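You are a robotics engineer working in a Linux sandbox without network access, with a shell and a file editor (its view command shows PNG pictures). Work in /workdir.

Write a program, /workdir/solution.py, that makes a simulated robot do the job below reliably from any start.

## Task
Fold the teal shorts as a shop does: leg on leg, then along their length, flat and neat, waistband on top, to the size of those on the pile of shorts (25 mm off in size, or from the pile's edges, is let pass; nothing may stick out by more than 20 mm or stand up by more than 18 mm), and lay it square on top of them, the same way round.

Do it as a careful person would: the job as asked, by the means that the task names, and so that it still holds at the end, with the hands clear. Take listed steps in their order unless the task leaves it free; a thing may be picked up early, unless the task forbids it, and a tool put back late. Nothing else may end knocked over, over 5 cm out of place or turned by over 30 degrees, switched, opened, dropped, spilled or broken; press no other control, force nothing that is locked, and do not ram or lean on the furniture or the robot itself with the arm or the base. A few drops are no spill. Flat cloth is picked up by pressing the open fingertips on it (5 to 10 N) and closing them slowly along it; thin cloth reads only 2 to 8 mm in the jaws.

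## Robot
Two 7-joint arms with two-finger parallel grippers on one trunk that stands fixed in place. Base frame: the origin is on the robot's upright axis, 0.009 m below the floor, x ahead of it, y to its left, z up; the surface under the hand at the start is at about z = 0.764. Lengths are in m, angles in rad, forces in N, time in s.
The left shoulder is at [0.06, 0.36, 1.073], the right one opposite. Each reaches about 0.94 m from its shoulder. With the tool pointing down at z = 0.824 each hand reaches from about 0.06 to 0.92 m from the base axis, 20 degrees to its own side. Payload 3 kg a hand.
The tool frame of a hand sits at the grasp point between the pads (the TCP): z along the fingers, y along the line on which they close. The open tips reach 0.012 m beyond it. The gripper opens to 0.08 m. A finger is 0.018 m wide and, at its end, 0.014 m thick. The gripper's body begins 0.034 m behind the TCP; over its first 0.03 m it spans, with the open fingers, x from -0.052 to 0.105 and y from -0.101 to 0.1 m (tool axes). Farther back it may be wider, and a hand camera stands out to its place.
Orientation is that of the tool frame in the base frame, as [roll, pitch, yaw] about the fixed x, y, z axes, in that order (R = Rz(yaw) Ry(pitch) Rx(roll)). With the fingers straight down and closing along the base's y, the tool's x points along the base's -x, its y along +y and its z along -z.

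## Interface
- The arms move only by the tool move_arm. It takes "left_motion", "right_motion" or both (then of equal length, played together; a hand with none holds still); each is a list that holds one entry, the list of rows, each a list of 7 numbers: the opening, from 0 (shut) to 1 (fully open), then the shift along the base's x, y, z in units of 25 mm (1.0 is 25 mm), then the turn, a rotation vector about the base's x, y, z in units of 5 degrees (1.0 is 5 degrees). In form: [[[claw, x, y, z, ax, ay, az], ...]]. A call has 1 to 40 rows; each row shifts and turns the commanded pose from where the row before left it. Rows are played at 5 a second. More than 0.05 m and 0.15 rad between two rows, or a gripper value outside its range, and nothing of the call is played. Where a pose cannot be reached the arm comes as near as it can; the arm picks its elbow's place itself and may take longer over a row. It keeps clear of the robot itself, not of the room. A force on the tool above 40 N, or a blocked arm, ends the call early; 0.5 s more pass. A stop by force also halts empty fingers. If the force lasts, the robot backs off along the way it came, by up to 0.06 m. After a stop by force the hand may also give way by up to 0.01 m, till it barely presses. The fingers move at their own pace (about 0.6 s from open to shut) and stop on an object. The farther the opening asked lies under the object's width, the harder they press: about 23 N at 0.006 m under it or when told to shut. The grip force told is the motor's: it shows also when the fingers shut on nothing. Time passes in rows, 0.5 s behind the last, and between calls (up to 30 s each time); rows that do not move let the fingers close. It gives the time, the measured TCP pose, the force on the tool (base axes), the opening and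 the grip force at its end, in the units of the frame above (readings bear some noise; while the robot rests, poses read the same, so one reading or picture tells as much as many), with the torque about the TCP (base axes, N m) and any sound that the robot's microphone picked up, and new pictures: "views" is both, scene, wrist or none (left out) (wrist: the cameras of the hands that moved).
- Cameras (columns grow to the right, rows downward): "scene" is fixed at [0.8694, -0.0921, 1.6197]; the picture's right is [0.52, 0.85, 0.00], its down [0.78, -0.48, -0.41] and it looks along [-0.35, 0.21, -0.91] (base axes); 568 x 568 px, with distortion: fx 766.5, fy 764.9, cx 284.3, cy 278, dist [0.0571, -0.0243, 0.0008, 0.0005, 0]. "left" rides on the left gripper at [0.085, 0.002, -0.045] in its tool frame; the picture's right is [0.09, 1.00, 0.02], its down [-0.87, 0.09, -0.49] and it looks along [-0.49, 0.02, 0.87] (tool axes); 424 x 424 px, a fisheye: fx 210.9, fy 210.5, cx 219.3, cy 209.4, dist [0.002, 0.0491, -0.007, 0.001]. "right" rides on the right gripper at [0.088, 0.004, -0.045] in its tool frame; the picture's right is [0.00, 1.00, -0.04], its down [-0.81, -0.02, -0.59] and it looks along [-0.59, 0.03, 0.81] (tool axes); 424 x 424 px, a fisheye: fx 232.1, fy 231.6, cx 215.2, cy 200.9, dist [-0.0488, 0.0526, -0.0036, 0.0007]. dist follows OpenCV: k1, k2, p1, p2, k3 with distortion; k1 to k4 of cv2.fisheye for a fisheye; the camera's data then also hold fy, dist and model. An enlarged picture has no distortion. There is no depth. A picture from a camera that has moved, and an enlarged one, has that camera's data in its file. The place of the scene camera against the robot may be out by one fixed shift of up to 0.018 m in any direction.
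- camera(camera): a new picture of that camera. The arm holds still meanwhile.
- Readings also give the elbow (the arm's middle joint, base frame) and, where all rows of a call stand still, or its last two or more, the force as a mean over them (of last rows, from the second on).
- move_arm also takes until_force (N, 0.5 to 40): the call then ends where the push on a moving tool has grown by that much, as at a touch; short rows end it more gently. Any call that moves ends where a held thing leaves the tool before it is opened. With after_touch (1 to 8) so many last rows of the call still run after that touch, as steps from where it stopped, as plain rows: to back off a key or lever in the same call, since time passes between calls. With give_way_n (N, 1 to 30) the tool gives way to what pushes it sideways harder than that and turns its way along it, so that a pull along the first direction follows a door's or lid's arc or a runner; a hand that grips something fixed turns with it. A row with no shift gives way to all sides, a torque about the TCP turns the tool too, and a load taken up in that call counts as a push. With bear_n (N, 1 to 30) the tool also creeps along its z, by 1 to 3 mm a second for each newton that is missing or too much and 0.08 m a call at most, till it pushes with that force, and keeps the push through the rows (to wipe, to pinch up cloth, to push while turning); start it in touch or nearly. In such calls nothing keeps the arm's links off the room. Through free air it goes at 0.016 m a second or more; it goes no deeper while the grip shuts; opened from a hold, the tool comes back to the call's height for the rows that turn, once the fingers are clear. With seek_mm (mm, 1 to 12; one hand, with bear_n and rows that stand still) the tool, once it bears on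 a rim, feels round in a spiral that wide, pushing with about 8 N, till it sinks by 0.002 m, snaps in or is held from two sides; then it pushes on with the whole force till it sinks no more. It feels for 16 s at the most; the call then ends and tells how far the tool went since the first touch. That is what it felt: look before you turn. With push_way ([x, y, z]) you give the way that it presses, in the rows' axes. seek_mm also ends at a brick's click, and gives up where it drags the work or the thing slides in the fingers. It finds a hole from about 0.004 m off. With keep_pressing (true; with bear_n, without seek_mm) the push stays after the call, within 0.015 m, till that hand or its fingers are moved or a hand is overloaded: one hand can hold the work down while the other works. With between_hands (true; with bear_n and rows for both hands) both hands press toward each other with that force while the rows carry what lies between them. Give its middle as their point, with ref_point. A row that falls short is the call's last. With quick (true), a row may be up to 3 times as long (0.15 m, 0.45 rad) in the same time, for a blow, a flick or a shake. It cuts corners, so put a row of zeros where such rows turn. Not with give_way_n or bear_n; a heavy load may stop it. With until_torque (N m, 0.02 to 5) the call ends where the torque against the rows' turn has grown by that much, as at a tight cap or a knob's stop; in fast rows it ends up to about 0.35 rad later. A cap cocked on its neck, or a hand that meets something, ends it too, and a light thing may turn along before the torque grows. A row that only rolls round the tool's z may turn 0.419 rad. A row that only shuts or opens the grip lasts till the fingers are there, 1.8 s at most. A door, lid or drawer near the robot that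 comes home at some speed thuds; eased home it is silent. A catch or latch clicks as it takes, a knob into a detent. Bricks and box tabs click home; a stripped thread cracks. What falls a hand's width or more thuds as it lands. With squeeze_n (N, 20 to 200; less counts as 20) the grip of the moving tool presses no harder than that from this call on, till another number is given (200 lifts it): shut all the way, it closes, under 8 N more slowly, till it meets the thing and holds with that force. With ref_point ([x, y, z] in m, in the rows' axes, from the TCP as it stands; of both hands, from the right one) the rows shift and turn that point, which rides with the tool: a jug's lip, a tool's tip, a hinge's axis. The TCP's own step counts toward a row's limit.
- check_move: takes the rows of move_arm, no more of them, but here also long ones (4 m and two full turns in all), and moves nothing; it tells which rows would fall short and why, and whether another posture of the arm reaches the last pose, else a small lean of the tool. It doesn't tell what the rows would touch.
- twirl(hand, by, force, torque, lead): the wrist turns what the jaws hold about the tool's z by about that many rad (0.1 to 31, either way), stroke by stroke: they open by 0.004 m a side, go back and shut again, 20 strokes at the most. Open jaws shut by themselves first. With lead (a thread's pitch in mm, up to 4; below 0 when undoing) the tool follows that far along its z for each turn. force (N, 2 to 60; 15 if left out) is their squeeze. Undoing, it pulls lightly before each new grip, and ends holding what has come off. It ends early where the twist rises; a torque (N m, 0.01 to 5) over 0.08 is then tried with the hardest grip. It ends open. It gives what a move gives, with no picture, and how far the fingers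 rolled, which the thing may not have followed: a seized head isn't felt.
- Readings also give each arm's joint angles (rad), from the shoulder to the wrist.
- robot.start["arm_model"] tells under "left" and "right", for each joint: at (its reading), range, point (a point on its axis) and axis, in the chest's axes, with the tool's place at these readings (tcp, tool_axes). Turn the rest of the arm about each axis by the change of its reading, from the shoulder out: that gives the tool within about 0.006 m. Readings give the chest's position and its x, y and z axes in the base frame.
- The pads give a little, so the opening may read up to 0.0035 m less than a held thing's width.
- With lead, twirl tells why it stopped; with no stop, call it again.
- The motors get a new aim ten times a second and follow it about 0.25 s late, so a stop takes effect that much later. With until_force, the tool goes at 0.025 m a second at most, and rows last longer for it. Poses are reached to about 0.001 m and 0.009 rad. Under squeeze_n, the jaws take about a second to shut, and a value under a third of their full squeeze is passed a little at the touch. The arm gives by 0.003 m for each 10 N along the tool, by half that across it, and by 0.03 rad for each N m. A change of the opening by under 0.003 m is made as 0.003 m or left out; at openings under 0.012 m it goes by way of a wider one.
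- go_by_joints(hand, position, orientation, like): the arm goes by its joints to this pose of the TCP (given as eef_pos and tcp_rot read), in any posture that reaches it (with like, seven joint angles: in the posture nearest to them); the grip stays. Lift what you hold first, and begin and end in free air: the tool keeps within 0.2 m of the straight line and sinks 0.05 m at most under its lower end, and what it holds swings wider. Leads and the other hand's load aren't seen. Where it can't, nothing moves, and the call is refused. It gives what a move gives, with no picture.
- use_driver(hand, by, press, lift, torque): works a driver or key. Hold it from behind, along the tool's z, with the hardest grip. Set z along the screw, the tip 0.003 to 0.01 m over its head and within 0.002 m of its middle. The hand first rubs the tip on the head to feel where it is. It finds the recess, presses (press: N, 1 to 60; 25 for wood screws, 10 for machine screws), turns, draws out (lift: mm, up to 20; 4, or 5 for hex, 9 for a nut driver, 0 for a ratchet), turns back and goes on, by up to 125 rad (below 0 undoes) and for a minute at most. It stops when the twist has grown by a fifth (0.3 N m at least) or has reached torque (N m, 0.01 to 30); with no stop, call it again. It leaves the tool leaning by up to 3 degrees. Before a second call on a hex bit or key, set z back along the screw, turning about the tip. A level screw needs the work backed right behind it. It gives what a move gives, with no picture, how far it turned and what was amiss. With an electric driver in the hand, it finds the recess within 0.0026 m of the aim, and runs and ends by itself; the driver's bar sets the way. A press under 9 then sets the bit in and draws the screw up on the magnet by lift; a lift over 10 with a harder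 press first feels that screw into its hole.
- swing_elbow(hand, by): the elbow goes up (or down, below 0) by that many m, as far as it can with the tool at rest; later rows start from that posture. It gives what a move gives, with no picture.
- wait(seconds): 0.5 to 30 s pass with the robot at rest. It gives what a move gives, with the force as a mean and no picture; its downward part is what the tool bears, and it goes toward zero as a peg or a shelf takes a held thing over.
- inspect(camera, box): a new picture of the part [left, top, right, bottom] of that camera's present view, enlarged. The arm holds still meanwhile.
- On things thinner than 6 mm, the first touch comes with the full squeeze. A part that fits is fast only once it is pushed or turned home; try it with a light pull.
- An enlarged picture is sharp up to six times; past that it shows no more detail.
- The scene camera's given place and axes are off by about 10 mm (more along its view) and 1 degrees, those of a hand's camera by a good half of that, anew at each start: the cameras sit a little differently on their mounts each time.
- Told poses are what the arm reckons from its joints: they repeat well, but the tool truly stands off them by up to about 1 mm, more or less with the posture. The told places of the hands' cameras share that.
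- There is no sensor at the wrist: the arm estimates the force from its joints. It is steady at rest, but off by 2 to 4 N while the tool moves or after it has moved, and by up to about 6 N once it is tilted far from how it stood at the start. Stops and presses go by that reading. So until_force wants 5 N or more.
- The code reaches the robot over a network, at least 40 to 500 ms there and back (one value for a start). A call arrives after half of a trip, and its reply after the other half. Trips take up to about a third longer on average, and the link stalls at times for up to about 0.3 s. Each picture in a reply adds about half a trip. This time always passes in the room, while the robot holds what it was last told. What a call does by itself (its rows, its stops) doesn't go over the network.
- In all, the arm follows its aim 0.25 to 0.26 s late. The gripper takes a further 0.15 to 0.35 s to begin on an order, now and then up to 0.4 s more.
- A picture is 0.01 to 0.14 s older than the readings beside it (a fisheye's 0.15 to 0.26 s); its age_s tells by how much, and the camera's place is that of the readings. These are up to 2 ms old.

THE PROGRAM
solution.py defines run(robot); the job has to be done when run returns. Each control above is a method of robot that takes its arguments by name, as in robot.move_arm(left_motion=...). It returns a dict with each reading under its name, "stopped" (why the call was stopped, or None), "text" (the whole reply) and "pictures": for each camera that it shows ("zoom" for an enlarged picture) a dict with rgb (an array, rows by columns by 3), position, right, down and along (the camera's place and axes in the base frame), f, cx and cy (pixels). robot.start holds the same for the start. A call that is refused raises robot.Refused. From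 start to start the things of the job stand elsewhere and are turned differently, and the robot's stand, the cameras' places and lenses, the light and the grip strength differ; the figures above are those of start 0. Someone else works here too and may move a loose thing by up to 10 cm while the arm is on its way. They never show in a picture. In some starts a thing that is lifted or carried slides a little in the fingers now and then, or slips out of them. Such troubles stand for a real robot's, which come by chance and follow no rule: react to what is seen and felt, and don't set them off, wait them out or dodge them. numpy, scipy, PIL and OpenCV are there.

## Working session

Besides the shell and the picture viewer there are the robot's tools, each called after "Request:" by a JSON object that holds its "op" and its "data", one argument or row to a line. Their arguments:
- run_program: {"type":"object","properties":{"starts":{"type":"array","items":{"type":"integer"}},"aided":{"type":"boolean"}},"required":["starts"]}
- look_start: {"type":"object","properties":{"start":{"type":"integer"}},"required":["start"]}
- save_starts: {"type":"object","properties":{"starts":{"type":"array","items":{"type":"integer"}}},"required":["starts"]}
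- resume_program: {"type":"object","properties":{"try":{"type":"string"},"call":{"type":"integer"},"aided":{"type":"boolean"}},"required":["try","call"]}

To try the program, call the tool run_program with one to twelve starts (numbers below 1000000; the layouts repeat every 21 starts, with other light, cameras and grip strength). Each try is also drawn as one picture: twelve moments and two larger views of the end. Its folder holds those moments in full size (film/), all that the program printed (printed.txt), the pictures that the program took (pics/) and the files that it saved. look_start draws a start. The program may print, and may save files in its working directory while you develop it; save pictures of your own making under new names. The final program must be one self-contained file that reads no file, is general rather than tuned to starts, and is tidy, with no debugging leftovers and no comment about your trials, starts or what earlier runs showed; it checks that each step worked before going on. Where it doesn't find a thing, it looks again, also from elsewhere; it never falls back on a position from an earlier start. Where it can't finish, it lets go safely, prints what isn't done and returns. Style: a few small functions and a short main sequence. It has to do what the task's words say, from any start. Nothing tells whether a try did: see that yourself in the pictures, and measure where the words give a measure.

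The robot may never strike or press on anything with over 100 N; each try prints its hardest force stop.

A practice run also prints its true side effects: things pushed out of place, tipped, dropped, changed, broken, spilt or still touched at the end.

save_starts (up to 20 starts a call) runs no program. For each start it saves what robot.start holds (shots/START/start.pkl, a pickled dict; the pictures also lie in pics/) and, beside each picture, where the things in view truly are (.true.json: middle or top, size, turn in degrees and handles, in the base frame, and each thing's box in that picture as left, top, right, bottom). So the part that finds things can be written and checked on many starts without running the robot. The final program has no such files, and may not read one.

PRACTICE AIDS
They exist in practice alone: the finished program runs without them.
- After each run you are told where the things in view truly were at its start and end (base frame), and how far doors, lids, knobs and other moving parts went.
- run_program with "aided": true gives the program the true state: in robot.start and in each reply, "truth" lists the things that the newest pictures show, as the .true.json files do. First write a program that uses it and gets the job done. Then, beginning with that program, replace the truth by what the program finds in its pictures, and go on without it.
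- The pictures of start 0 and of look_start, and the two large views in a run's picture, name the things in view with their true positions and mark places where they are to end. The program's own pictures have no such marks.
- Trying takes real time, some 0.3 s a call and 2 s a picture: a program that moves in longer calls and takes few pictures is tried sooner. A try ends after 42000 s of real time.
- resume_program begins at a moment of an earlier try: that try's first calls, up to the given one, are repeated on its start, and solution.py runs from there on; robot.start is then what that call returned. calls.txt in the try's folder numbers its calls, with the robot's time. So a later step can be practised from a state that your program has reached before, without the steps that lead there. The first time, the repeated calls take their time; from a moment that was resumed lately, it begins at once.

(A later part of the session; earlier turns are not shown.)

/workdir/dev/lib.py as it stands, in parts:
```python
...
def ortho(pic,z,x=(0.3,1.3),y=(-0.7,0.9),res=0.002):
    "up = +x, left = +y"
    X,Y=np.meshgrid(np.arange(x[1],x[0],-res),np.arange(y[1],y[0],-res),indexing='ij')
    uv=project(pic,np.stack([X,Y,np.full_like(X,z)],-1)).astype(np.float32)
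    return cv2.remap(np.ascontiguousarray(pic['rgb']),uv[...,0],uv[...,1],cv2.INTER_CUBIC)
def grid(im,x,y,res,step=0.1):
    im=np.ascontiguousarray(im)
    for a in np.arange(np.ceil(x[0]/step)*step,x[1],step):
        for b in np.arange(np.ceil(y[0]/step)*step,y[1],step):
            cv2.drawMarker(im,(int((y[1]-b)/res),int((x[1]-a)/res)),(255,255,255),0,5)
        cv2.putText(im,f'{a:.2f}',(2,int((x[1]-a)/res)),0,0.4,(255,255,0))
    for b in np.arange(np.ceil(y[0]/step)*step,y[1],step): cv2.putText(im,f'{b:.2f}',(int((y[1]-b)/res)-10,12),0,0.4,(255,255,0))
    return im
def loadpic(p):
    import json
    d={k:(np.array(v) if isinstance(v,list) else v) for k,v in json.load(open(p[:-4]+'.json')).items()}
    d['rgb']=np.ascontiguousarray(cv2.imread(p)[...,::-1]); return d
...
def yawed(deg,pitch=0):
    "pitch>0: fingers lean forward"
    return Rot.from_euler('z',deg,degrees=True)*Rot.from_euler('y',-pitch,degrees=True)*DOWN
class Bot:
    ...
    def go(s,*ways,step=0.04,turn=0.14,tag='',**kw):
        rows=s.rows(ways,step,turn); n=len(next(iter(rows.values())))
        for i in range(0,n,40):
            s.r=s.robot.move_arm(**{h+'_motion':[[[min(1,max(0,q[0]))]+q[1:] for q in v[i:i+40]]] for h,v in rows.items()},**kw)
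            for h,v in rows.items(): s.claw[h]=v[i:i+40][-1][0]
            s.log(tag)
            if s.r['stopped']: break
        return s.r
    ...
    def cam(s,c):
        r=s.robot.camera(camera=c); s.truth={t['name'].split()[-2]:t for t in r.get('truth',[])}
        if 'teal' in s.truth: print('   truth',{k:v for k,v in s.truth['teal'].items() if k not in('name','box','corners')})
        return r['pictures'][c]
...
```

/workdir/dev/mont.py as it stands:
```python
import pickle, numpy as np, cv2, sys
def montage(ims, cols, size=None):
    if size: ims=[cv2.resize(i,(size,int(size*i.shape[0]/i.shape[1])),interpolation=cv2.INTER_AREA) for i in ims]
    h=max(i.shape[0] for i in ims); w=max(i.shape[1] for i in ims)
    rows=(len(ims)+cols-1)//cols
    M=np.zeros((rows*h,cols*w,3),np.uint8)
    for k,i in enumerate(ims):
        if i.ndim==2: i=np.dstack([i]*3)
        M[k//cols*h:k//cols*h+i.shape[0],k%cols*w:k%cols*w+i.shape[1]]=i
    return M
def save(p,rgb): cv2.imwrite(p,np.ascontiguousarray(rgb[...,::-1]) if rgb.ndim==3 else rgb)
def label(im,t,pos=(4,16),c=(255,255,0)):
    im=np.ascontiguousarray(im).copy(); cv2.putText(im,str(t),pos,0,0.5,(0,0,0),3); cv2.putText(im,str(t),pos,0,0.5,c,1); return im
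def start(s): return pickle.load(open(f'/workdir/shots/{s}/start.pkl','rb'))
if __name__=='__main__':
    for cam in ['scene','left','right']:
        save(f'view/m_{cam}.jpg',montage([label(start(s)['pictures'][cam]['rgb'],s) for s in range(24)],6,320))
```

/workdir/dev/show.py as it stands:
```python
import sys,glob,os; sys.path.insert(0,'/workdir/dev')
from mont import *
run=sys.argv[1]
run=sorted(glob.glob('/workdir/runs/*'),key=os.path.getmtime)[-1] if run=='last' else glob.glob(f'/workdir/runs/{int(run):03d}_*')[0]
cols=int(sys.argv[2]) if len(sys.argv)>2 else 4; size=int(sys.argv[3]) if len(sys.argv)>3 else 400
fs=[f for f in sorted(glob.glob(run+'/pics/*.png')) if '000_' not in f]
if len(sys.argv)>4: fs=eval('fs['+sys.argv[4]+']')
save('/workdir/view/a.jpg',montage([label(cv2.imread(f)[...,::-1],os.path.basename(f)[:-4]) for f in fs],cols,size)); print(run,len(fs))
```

View /workdir/view/a.jpg

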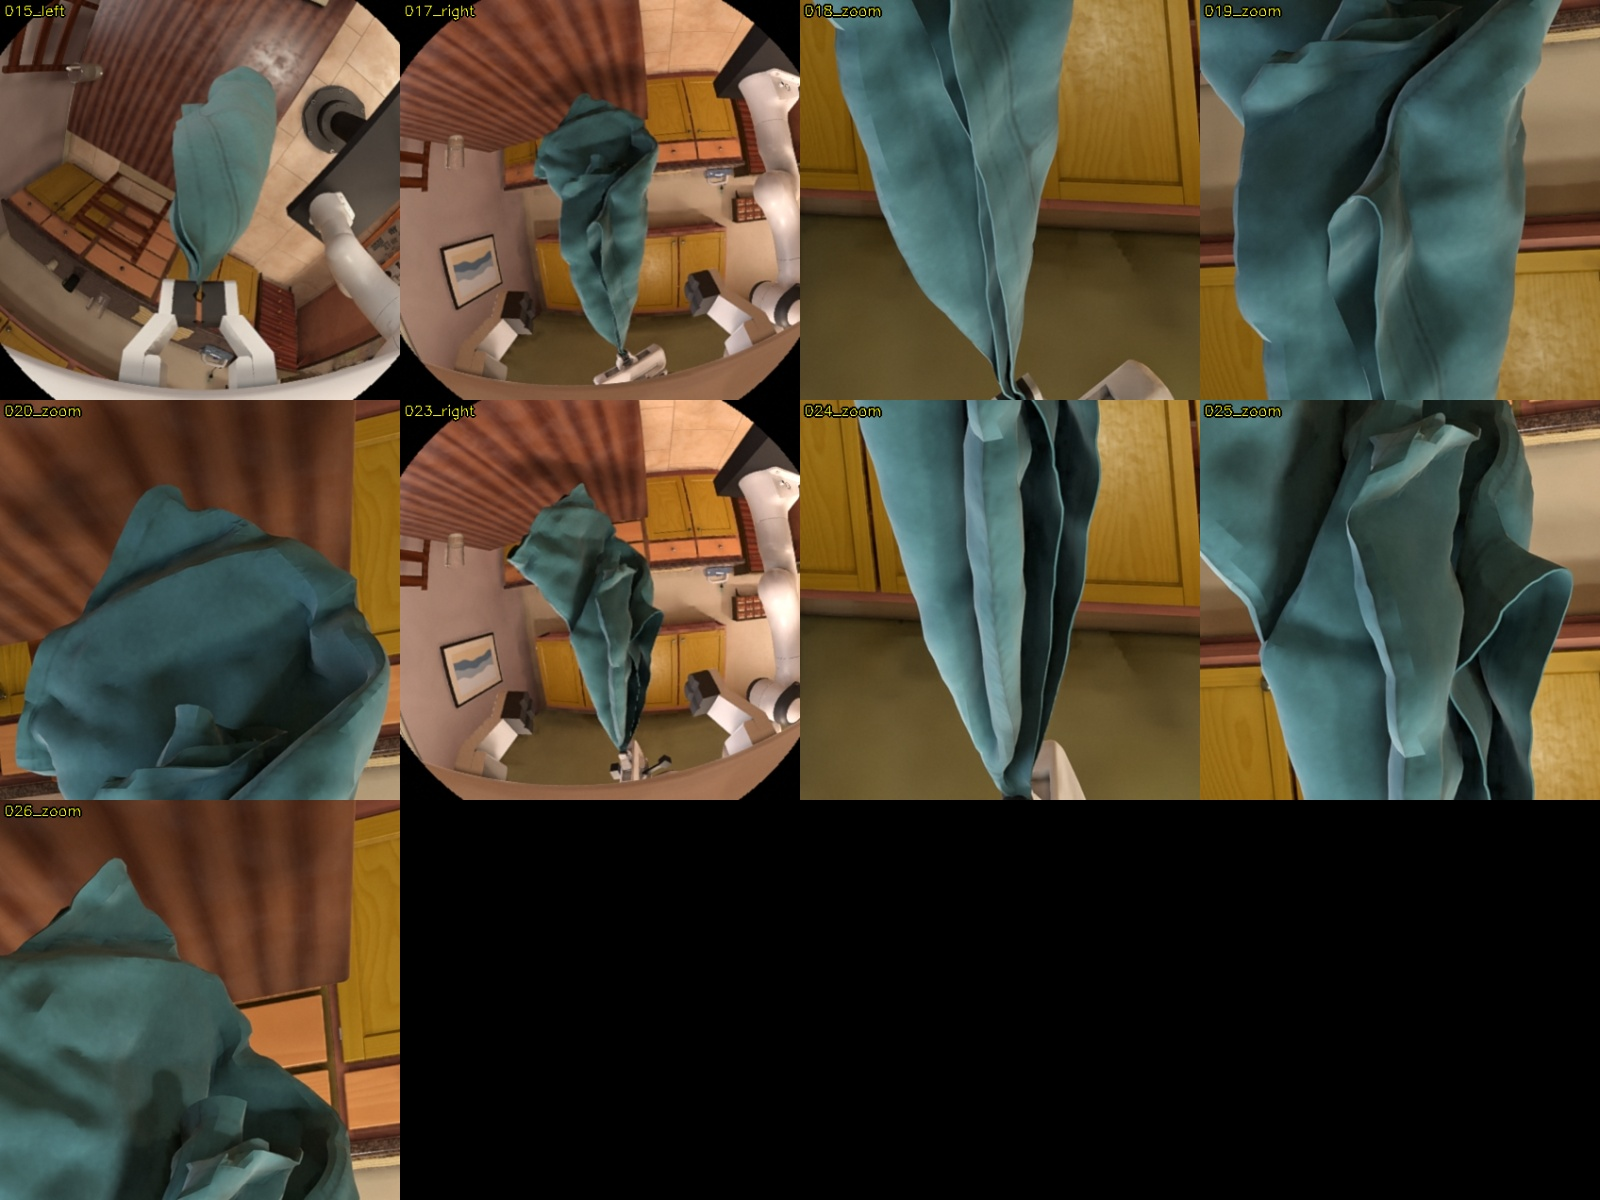

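```bash
cd /workdir; cat > solution.py <<'E'
import sys; sys.path.insert(0,'/workdir/dev')
from lib import *
def run(robot):
    b=Bot(robot); b.claw['left']=0
    b.go({'left':([0.55,0.25,1.44],yawed(0,15)*Rot.from_euler('z',-45,degrees=True)),'right':([0.54,0.08,1.09],yawed(80,70))})
    b.r=robot.wait(seconds=1.5)
    C=[]
    for i in range(6):
        b.cam('right'); C.append(b.truth['teal']['own_corners'][3])
    c=np.mean(C,0)
    b.go({'right':(c+[0,0.018,0.01],)},step=0.02,views='wrist')
    b.go({'right':(None,None,0),'n':1},views='wrist')
    b.cam('right')
    b.go({'left':([0.55,0.33,1.33],yawed(0,15)*Rot.from_euler('z',-90,degrees=True)),'right':([0.55,0.03,1.33],yawed(30,15)*Rot.from_euler('z',-60,degrees=True))},views='both')
    b.go({'left':([0.55,0.42,1.33],)},step=0.005,until_force=5,views='both')
    b.cam('right')
E
```

```text
(no output)
```

Request:
{"op": "resume_program", "data": {
  "try": "006_start1",
  "call": 11,
  "aided": true
}}

```text
start 1: the program ran to its end; ended at 38 s after 14 calls; force stops 0; side effects: teal shorts is still touched; picture: runs/008_start1/film.png
truly, at the start (base frame, m): teal shorts middle [0.695, 0.125, 0.778], its own corners (two of the hem, then the upper outer ends) [[0.644, 0.16, 0.747], [0.673, 0.052, 0.747], [0.651, 0.033, 0.772], [0.601, 0.159, 0.751]], the middle of its top edge [0.694, 0.039, 0.791], 19% lying open; folded beige shorts middle [0.712, -0.297, 0.769]; folded blue shorts middle [0.708, -0.304, 0.754]
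truly, at the end (base frame, m): teal shorts middle [0.554, 0.198, 1.1], its own corners (two of the hem, then the upper outer ends) [[0.513, -0.029, 0.9], [0.561, 0.425, 0.877], [0.555, 0.381, 1.316], [0.557, 0.019, 1.334]], the middle of its top edge [0.551, 0.208, 1.337], 11% lying open
[13|21.9]  l:[0.5502, 0.2502, 1.4408] F[1.0, -0.4, -1.0] w0.0024 g15.3 r:[0.5405, 0.0789, 1.0896] F[0.5, 3.5, 0.0] w0.0799 g0.1  
   truth {'centre': [0.56, 0.255, 1.102], 'top_z': 1.433, 'own_corners': [[0.579, 0.295, 0.805], [0.609, 0.206, 1.0], [0.545, 0.239, 1.421], [0.564, 0.145, 1.074]], 'lies_open': 0.13, 'neck': [0.556, 0.188, 1.256]}
   truth {'centre': [0.559, 0.256, 1.103], 'top_z': 1.433, 'own_corners': [[0.58, 0.295, 0.805], [0.605, 0.203, 1.0], [0.545, 0.239, 1.421], [0.556, 0.146, 1.074]], 'lies_open': 0.13, 'neck': [0.552, 0.188, 1.255]}
   truth {'centre': [0.558, 0.256, 1.103], 'top_z': 1.433, 'own_corners': [[0.58, 0.293, 0.805], [0.6, 0.202, 1.0], [0.545, 0.239, 1.421], [0.55, 0.147, 1.073]], 'lies_open': 0.13, 'neck': [0.548, 0.189, 1.255]}
   truth {'centre': [0.557, 0.256, 1.103], 'top_z': 1.433, 'own_corners': [[0.579, 0.292, 0.805], [0.597, 0.201, 1.0], [0.545, 0.239, 1.421], [0.546, 0.148, 1.073]], 'lies_open': 0.13, 'neck': [0.546, 0.19, 1.255]}
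   truth {'centre': [0.557, 0.255, 1.103], 'top_z': 1.433, 'own_corners': [[0.577, 0.289, 0.805], [0.595, 0.2, 1.0], [0.545, 0.239, 1.421], [0.544, 0.148, 1.073]], 'lies_open': 0.13, 'neck': [0.545, 0.19, 1.255]}
   truth {'centre': [0.557, 0.255, 1.103], 'top_z': 1.433, 'own_corners': [[0.578, 0.289, 0.805], [0.596, 0.199, 1.0], [0.545, 0.239, 1.421], [0.545, 0.147, 1.073]], 'lies_open': 0.13, 'neck': [0.545, 0.189, 1.255]}
[35|27.3]  l:[0.5501, 0.2501, 1.4409] F[-0.9, -0.1, -1.5] w0.0024 g15.3 r:[0.5503, 0.1655, 1.0829] F[0.7, 2.5, 1.3] w0.0799 g0.1  
[49|30.8]  l:[0.5501, 0.2502, 1.4409] F[-0.7, -0.3, -1.7] w0.0024 g15.0 r:[0.5511, 0.1663, 1.0831] F[0.6, 1.8, 0.9] w0.0029 g37.3  
   truth {'centre': [0.559, 0.257, 1.102], 'top_z': 1.433, 'own_corners': [[0.577, 0.295, 0.805], [0.604, 0.205, 1.0], [0.545, 0.239, 1.421], [0.556, 0.154, 1.071]], 'lies_open': 0.12, 'neck': [0.555, 0.189, 1.255]}
[65|33.6]  l:[0.5499, 0.3308, 1.3292] F[-1.5, -0.7, -0.5] w0.0024 g14.9 r:[0.5498, 0.03, 1.3301] F[0.8, 2.1, -0.6] w0.0029 g37.1  
[88|37.7]  l:[0.5503, 0.3976, 1.3308] F[0.2, -2.4, -1.3] w0.0024 g15.0 r:[0.5495, 0.0325, 1.3289] F[-0.1, 4.3, -0.7] w0.0029 g36.6 stopped in row 16 (left hand): the force on the tool changed by as much as was asked; the commanded pose now l 
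   truth {'centre': [0.555, 0.197, 1.1], 'top_z': 1.347, 'own_corners': [[0.512, -0.032, 0.901], [0.567, 0.424, 0.877], [0.555, 0.381, 1.316], [0.557, 0.019, 1.334]], 'lies_open': 0.11, 'neck': [0.552, 0.208, 1.337]}
```

```bash
cd /workdir; python3 dev/show.py last 4 400 6:
```

```text
/workdir/runs/008_start1 10
```

View /workdir/view/a.jpg

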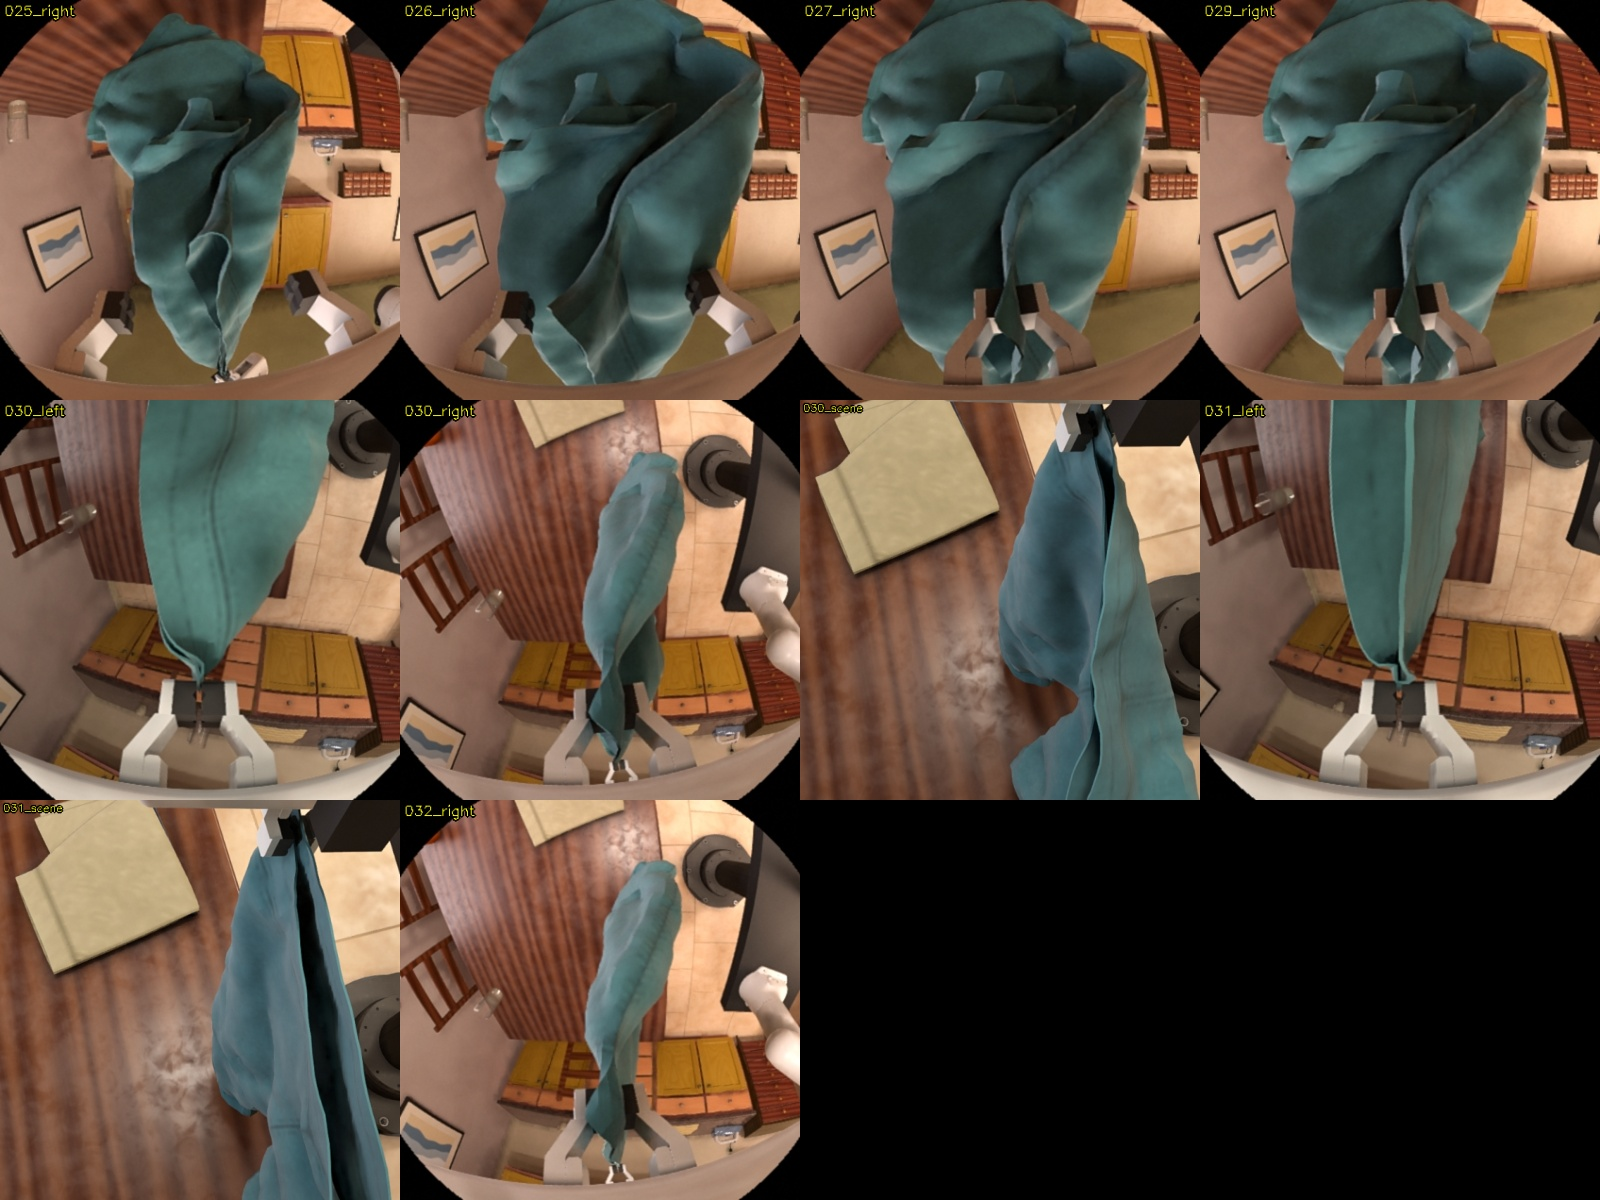

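```bash
cd /workdir; tail -3 runs/008_start1/calls.txt; cat > solution.py <<'E'
import sys; sys.path.insert(0,'/workdir/dev')
from lib import *
def run(robot):
    b=Bot(robot); b.claw={'left':0,'right':0}; zt=0.746
    def both(x,z,pitch,**k):
        return {'left':([x,0.345,z],yawed(0,pitch)*Rot.from_euler('z',-90,degrees=True)),'right':([x,-0.005,z],yawed(20,pitch)*Rot.from_euler('z',-70,degrees=True)),**k}
    b.go(both(0.80,1.31,50))
    b.cam('left')
    b.go(both(0.80,1.22,40),both(0.74,1.05,30),both(0.62,0.88,20),both(0.46,zt+0.03,0),step=0.03,views='both')
    b.go(both(0.5,zt+0.03,0),{'left':(None,None,0.5),'right':(None,None,0.5),'n':1},both(0.5,zt+0.1,0))
    b.go({'left':([0.6,0.35,1.25],yawed(0,-10)),'right':([0.6,-0.1,1.25],yawed(20,0))},views='both')
    b.cam('left')
E
```

```text
23 33.6 s move_arm
24 37.7 s move_arm
25 38.0 s camera
```

Request:
{"op": "resume_program", "data": {
  "try": "008_start1",
  "call": 25,
  "aided": true
}}

```text
start 1: the program ran to its end; ended at 54 s after 6 calls; force stops 0; side effects: none; picture: runs/009_start1/film.png
truly, at the start (base frame, m): teal shorts middle [0.695, 0.125, 0.778], its own corners (two of the hem, then the upper outer ends) [[0.644, 0.16, 0.747], [0.673, 0.052, 0.747], [0.651, 0.033, 0.772], [0.601, 0.159, 0.751]], the middle of its top edge [0.694, 0.039, 0.791], 19% lying open; folded beige shorts middle [0.712, -0.297, 0.769]; folded blue shorts middle [0.708, -0.304, 0.754]
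truly, at the end (base frame, m): teal shorts middle [0.661, 0.156, 0.759], its own corners (two of the hem, then the upper outer ends) [[0.786, -0.058, 0.747], [0.771, 0.35, 0.747], [0.467, 0.327, 0.76], [0.451, -0.022, 0.759]], the middle of its top edge [0.449, 0.16, 0.748], 68% lying open
[16|40.9]  l:[0.7996, 0.346, 1.3089] F[0.6, -0.6, -0.3] w0.0024 g14.8 r:[0.8003, -0.0058, 1.3102] F[-1.0, 1.0, 0.9] w0.0029 g37.3  
   truth {'centre': [0.804, 0.155, 1.084], 'top_z': 1.329, 'own_corners': [[0.751, -0.069, 0.89], [0.803, 0.38, 0.862], [0.812, 0.33, 1.299], [0.803, -0.021, 1.317]], 'lies_open': 0.13, 'neck': [0.796, 0.164, 1.315]}
[51|46.8]  l:[0.4594, 0.3447, 0.7759] F[0.5, 0.2, -0.3] w0.0022 g14.6 r:[0.4592, -0.0045, 0.7767] F[2.2, 1.9, 1.8] w0.0029 g36.9  
[69|50.1]  l:[0.5021, 0.3448, 0.8456] F[-3.1, -0.6, 0.5] w0.0401 g0.1 r:[0.5, -0.0057, 0.8451] F[0.8, 1.5, 0.1] w0.0401 g0.0  
[72|53.9]  l:[0.5991, 0.3489, 1.2498] F[-0.6, 0.9, -0.9] w0.0401 g0.1 r:[0.5992, -0.0999, 1.25] F[1.4, 0.7, 0.6] w0.0401 g0.1  
   truth {'centre': [0.661, 0.156, 0.759], 'top_z': 0.805, 'own_corners': [[0.786, -0.058, 0.747], [0.771, 0.35, 0.747], [0.467, 0.327, 0.76], [0.451, -0.022, 0.759]], 'lies_open': 0.68, 'neck': [0.449, 0.16, 0.748]}
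```

```bash
cd /workdir; python3 dev/show.py last 4 420
```

```text
/workdir/runs/009_start1 9
```

View /workdir/view/a.jpg

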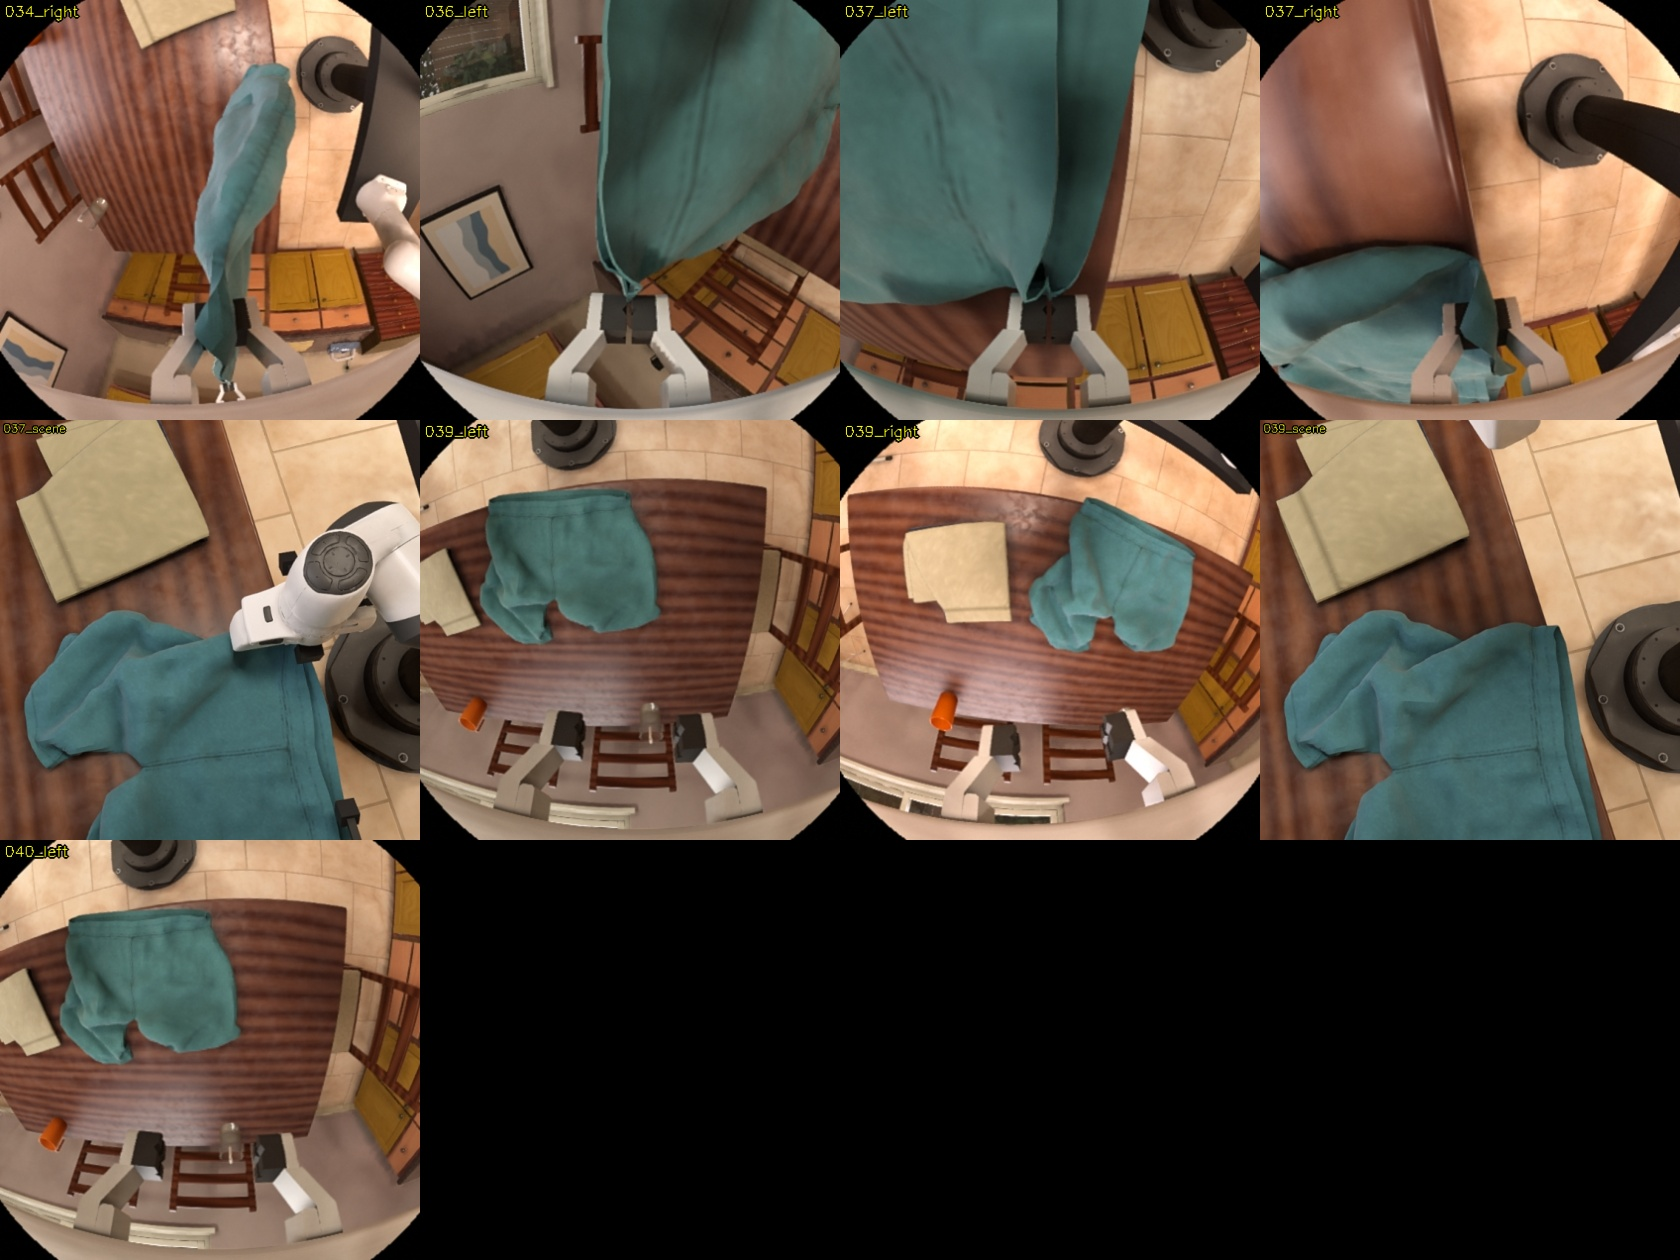

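```bash
cd /workdir; cat > solution.py <<'E'
import sys; sys.path.insert(0,'/workdir/dev')
from lib import *
def run(robot):
    b=Bot(robot); b.claw={'left':0,'right':0}; zt=0.746
    def both(x,z,pitch,**k):
        return {'left':([x,0.345,z],yawed(0,pitch)*Rot.from_euler('z',-90,degrees=True)),'right':([x,-0.005,z],yawed(20,pitch)*Rot.from_euler('z',-70,degrees=True)),**k}
    b.go(both(0.36,1.31,0),both(0.36,0.86,0),both(0.6,0.84,0),both(0.75,0.83,15),both(0.86,0.82,40))
    b.cam('left')
    b.go({'left':(None,None,0.5),'right':(None,None,0.5),'n':1},both(0.85,zt+0.15,40))
    b.go({'left':([0.6,0.35,1.25],yawed(0,-10)),'right':([0.4,-0.1,1.1],yawed(20,0))},views='both')
    b.cam('left')
E
```

```text
(no output)
```

Request:
{"op": "resume_program", "data": {
  "try": "008_start1",
  "call": 25,
  "aided": true
}}

```text
start 1: the program ran to its end; ended at 52 s after 5 calls; force stops 0; side effects: none; picture: runs/010_start1/film.png
truly, at the start (base frame, m): teal shorts middle [0.695, 0.125, 0.778], its own corners (two of the hem, then the upper outer ends) [[0.644, 0.16, 0.747], [0.673, 0.052, 0.747], [0.651, 0.033, 0.772], [0.601, 0.159, 0.751]], the middle of its top edge [0.694, 0.039, 0.791], 19% lying open; folded beige shorts middle [0.712, -0.297, 0.769]; folded blue shorts middle [0.708, -0.304, 0.754]
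truly, at the end (base frame, m): teal shorts middle [0.677, 0.156, 0.751], its own corners (two of the hem, then the upper outer ends) [[0.473, -0.11, 0.763], [0.454, 0.406, 0.759], [0.905, 0.338, 0.761], [0.916, -0.022, 0.763]], the middle of its top edge [0.914, 0.164, 0.752], 94% lying open
[38|45.1]  l:[0.8603, 0.346, 0.8187] F[-0.7, -2.2, 0.3] w0.0022 g14.7 r:[0.8596, -0.0053, 0.8208] F[-1.5, 2.2, 1.3] w0.0029 g36.9  
   truth {'centre': [0.675, 0.156, 0.758], 'top_z': 0.84, 'own_corners': [[0.473, -0.11, 0.763], [0.454, 0.406, 0.759], [0.872, 0.33, 0.806], [0.865, -0.021, 0.828]], 'lies_open': 0.88, 'neck': [0.872, 0.164, 0.822]}
[50|47.5]  l:[0.8496, 0.3445, 0.8963] F[1.3, -0.7, 1.5] w0.0403 g0.1 r:[0.8499, -0.0053, 0.8972] F[-0.8, 1.4, 3.5] w0.0401 g0.1  
[54|51.2]  l:[0.5996, 0.3501, 1.25] F[-1.9, 0.4, 0.5] w0.0403 g0.1 r:[0.4002, -0.1005, 1.0983] F[0.3, 0.9, 0.4] w0.0401 g0.0  
   truth {'centre': [0.677, 0.156, 0.751], 'top_z': 0.78, 'own_corners': [[0.473, -0.11, 0.763], [0.454, 0.406, 0.759], [0.905, 0.338, 0.761], [0.916, -0.022, 0.763]], 'lies_open': 0.94, 'neck': [0.914, 0.164, 0.752]}
```

```bash
cd /workdir; python3 dev/show.py last 4 420 2:5; cp view/a.jpg view/b.jpg; cat > solution.py <<'E'
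import sys; sys.path.insert(0,'/workdir/dev')
from lib import *
def run(robot):
    b=Bot(robot); b.claw={'left':0,'right':0}; zt=0.746
    def both(x,z,pitch,**k):
        return {'left':([x,0.345,z],yawed(0,pitch)*Rot.from_euler('z',-90,degrees=True)),'right':([x,-0.005,z],yawed(20,pitch)*Rot.from_euler('z',-70,degrees=True)),**k}
    b.go(both(0.40,1.31,0))
    b.go(both(0.54,1.31,15,n=1),both(0.68,1.29,30,n=1),both(0.81,1.23,45,n=1),both(0.84,1.09,45,n=1),both(0.76,0.98,30,n=1),both(0.66,0.89,20,n=1),both(0.58,0.83,10,n=1),both(0.5,0.79,0,n=1),quick=True)
    b.cam('left')
    b.go(both(0.48,zt+0.025,0),{'left':(None,None,0.5),'right':(None,None,0.5),'n':1},both(0.48,zt+0.15,0))
    b.go({'left':([0.6,0.35,1.25],yawed(0,-10)),'right':([0.4,-0.1,1.1],yawed(20,0))},views='both')
    b.cam('left')
E
```

```text
/workdir/runs/010_start1 3
```

Request:
{"op": "resume_program", "data": {
  "try": "008_start1",
  "call": 25,
  "aided": true
}}

```text
start 1: the program ran to its end; ended at 50 s after 6 calls; force stops 0; side effects: none; picture: runs/011_start1/film.png
truly, at the start (base frame, m): teal shorts middle [0.695, 0.125, 0.778], its own corners (two of the hem, then the upper outer ends) [[0.644, 0.16, 0.747], [0.673, 0.052, 0.747], [0.651, 0.033, 0.772], [0.601, 0.159, 0.751]], the middle of its top edge [0.694, 0.039, 0.791], 19% lying open; folded beige shorts middle [0.712, -0.297, 0.769]; folded blue shorts middle [0.708, -0.304, 0.754]
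truly, at the end (base frame, m): teal shorts middle [0.68, 0.152, 0.756], its own corners (two of the hem, then the upper outer ends) [[0.867, -0.096, 0.748], [0.796, 0.356, 0.747], [0.479, 0.332, 0.758], [0.456, -0.018, 0.759]], the middle of its top edge [0.456, 0.164, 0.748], 78% lying open
[9|39.8]  l:[0.4002, 0.3464, 1.3089] F[-0.6, -0.3, -1.1] w0.0024 g14.9 r:[0.3997, -0.0058, 1.3095] F[0.7, 1.1, -1.3] w0.0029 g36.9  
[29|43.6]  l:[0.4995, 0.3442, 0.7904] F[-0.2, -0.4, -0.9] w0.0022 g14.5 r:[0.5001, -0.005, 0.7912] F[0.8, 0.5, -0.2] w0.0029 g36.4  
   truth {'centre': [0.689, 0.152, 0.758], 'top_z': 0.809, 'own_corners': [[0.872, -0.092, 0.748], [0.801, 0.356, 0.747], [0.501, 0.328, 0.773], [0.509, -0.018, 0.798]], 'lies_open': 0.74, 'neck': [0.471, 0.163, 0.767]}
[43|46.4]  l:[0.4804, 0.3453, 0.8954] F[-1.7, 0.2, 0.7] w0.0401 g0.1 r:[0.4803, -0.0045, 0.8958] F[0.3, 1.4, 0.4] w0.0401 g0.0  
[46|49.4]  l:[0.5997, 0.3501, 1.2511] F[-1.6, -0.7, -1.5] w0.0401 g0.0 r:[0.3992, -0.1015, 1.0999] F[-0.3, 1.4, -0.3] w0.0401 g0.1  
   truth {'centre': [0.68, 0.152, 0.756], 'top_z': 0.798, 'own_corners': [[0.867, -0.096, 0.748], [0.796, 0.356, 0.747], [0.479, 0.332, 0.758], [0.456, -0.018, 0.759]], 'lies_open': 0.78, 'neck': [0.456, 0.164, 0.748]}
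```

```bash
cd /workdir; python3 dev/show.py last 4 420 2:5; python3 -c "
import cv2,numpy as np
cv2.imwrite('view/a.jpg',np.vstack([cv2.imread('view/b.jpg'),cv2.imread('view/a.jpg')])[:,:1260])"
```

```text
/workdir/runs/011_start1 3
```

View /workdir/view/a.jpg

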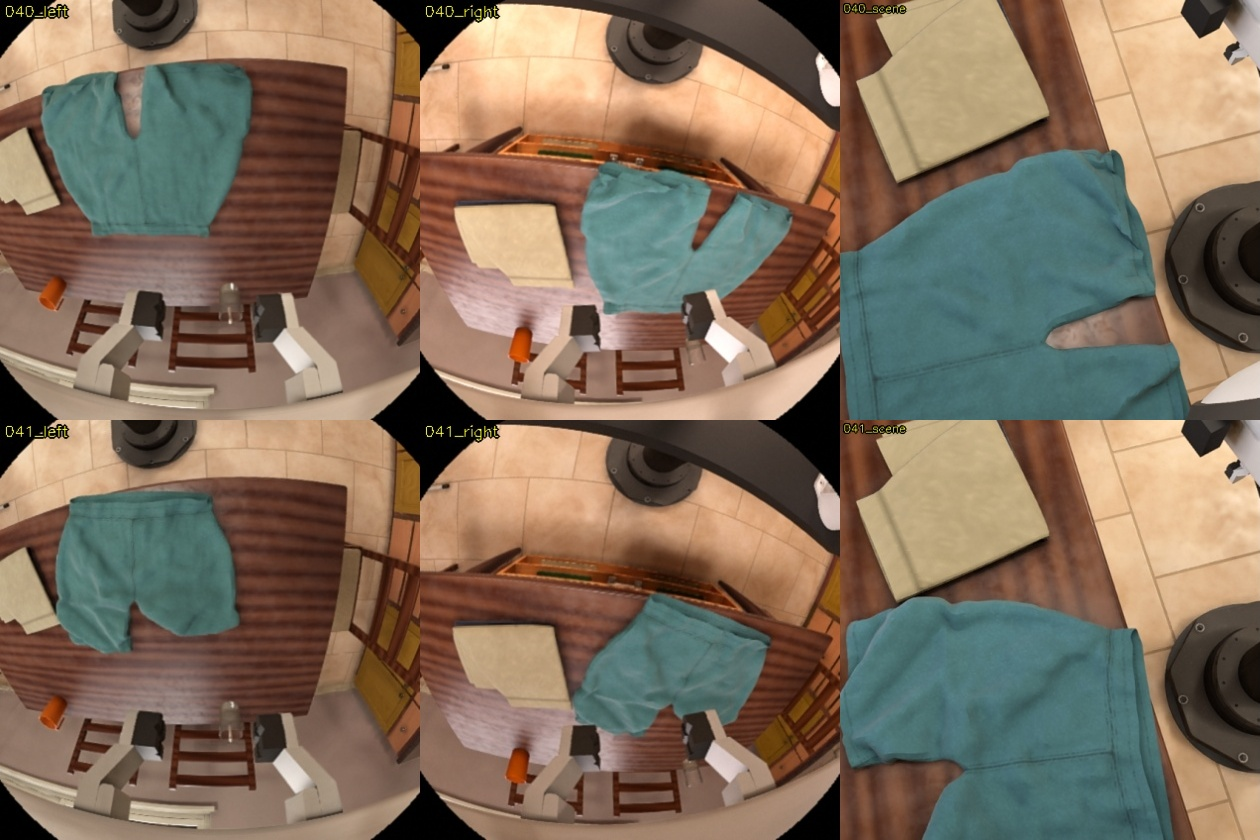

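```bash
cd /workdir; python3 - <<'E'
import sys; sys.path.insert(0,'dev')
from mont import *; from lib import *
x=(0.35,1.0);y=(-0.5,0.5)
a=ortho(loadpic('runs/010_start1/pics/040_left.png'),0.752,x,y,.001)
b=ortho(loadpic('runs/010_start1/pics/040_scene.png'),0.752,x,y,.001)
c=ortho(start(1)['pictures']['right'],0.775,x,y,.001); a[:,620:]=c[:,620:]
d=cv2.resize(loadpic('runs/011_start1/pics/041_right.png')['rgb'][:260],(1000,613),interpolation=cv2.INTER_CUBIC)
save('view/a.jpg',montage([grid(a,x,y,.001,.05),d],2))
E
```

```text
(no output)
```

View /workdir/view/a.jpg

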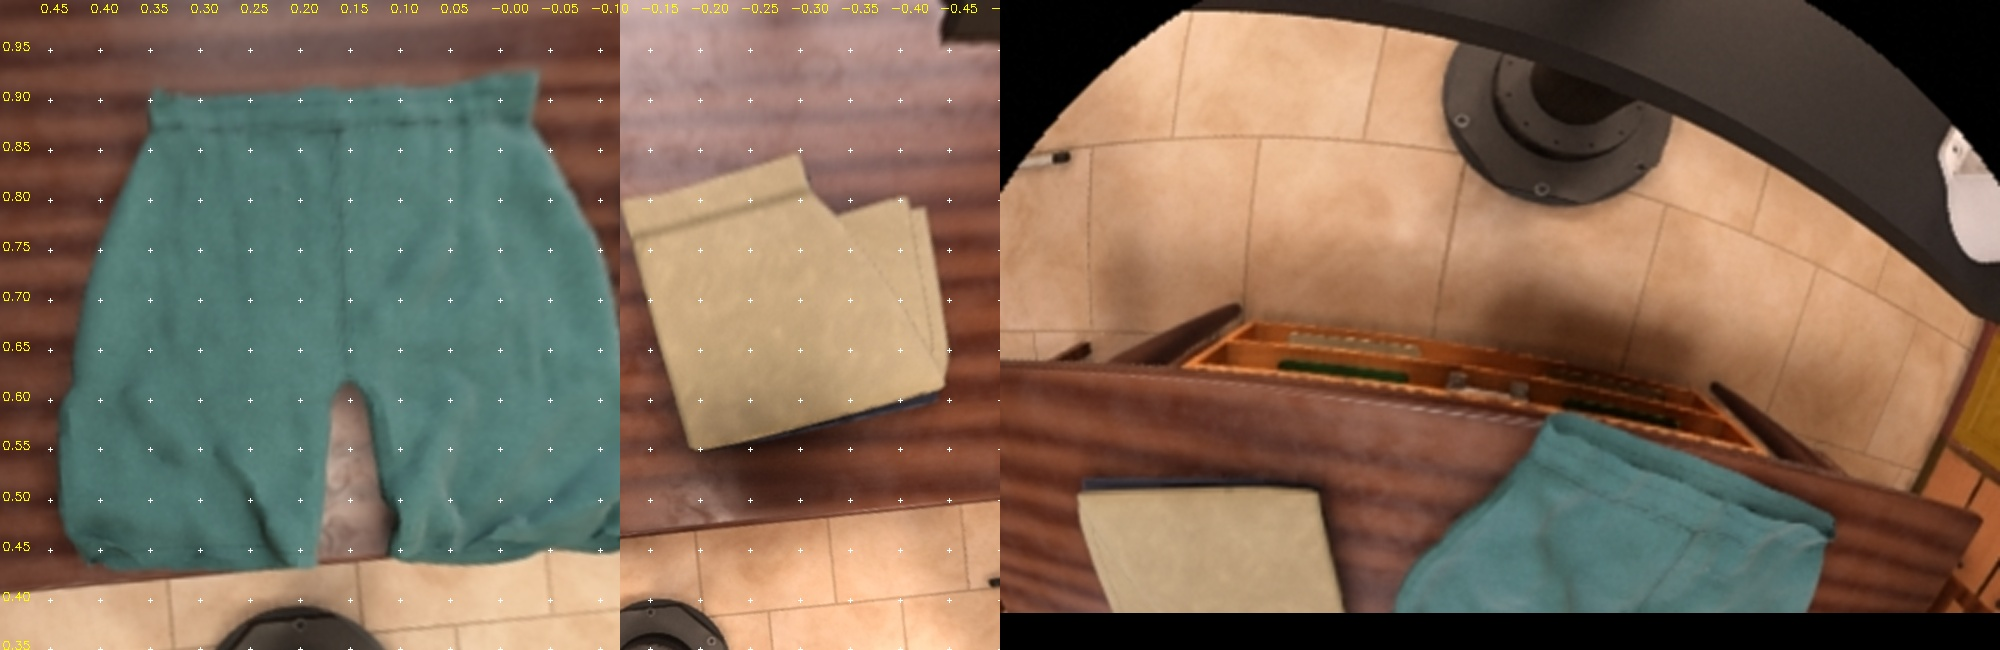

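```bash
cd /workdir; cat > solution.py <<'E'
import sys; sys.path.insert(0,'/workdir/dev')
from lib import *
def run(robot):
    b=Bot(robot); b.claw={'left':0,'right':0}; zt=0.746
    def both(x,z,pitch,**k):
        return {'left':([x,0.345,z],yawed(0,pitch)*Rot.from_euler('z',-90,degrees=True)),'right':([x,-0.005,z],yawed(20,pitch)*Rot.from_euler('z',-70,degrees=True)),**k}
    b.go(both(0.84,1.26,55),both(0.85,1.2,55),both(0.72,1.0,30),both(0.56,zt+0.025,0))
    b.go({'right':(None,None,0.6),'n':1},{'right':([0.55,-0.03,zt+0.1],)})
    b.go({'right':([0.55,-0.2,1.0],),'left':([0.56,0.28,zt+0.12],)},{'left':([0.56,0.16,zt+0.17],yawed(0))},{'left':([0.56,0.05,zt+0.12],yawed(-60))},{'left':([0.56,-0.02,zt+0.035],yawed(-90))},views='both')
    b.go({'left':(None,None,0.6),'n':1},{'left':([0.56,0.0,zt+0.12],)},{'left':([0.56,0.25,zt+0.25],)},views='both')
    b.cam('left')
E
```

```text
(no output)
```

Request:
{"op": "resume_program", "data": {
  "try": "008_start1",
  "call": 25,
  "aided": true
}}

```text
start 1: the program ran to its end; ended at 58 s after 5 calls; force stops 0; side effects: none; picture: runs/012_start1/film.png
truly, at the start (base frame, m): teal shorts middle [0.695, 0.125, 0.778], its own corners (two of the hem, then the upper outer ends) [[0.644, 0.16, 0.747], [0.673, 0.052, 0.747], [0.651, 0.033, 0.772], [0.601, 0.159, 0.751]], the middle of its top edge [0.694, 0.039, 0.791], 19% lying open; folded beige shorts middle [0.712, -0.297, 0.769]; folded blue shorts middle [0.708, -0.304, 0.754]
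truly, at the end (base frame, m): teal shorts middle [0.71, 0.093, 0.761], its own corners (two of the hem, then the upper outer ends) [[0.875, -0.062, 0.747], [0.782, 0.335, 0.751], [0.556, -0.009, 0.77], [0.616, -0.032, 0.794]], the middle of its top edge [0.587, 0.131, 0.756], 49% lying open; folded beige shorts middle [0.712, -0.297, 0.769]; folded blue shorts middle [0.708, -0.304, 0.754]
[30|43.5]  l:[0.5599, 0.3447, 0.773] F[0.0, -1.1, 7.0] w0.0024 g14.8 r:[0.5587, -0.0054, 0.7737] F[0.2, 2.5, 4.4] w0.0031 g36.9  
[49|46.5]  l:[0.5596, 0.3443, 0.7728] F[-0.9, -1.3, 8.7] w0.0024 g14.7 r:[0.5503, -0.031, 0.8446] F[0.3, 0.9, 0.9] w0.048 g0.0  
[82|53.2]  l:[0.5603, -0.0182, 0.7784] F[-0.6, 2.1, 2.8] w0.0022 g14.5 r:[0.5504, -0.2002, 0.9998] F[0.5, 1.5, -0.3] w0.048 g0.1  
[99|57.3]  l:[0.5598, 0.2501, 0.9953] F[-0.8, 0.9, 0.4] w0.048 g0.0 r:[0.5507, -0.1998, 0.9997] F[0.1, 2.2, 1.1] w0.048 g0.0  
   truth {'centre': [0.71, 0.093, 0.761], 'top_z': 0.805, 'own_corners': [[0.875, -0.062, 0.747], [0.782, 0.335, 0.751], [0.556, -0.009, 0.77], [0.616, -0.032, 0.794]], 'lies_open': 0.49, 'neck': [0.587, 0.131, 0.756]}
```

```bash
cd /workdir; python3 dev/show.py last 3 420 1:7; tail -2 runs/012*/calls.txt
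```

```text
/workdir/runs/012_start1 6
29 57.3 s move_arm
30 57.7 s camera
```

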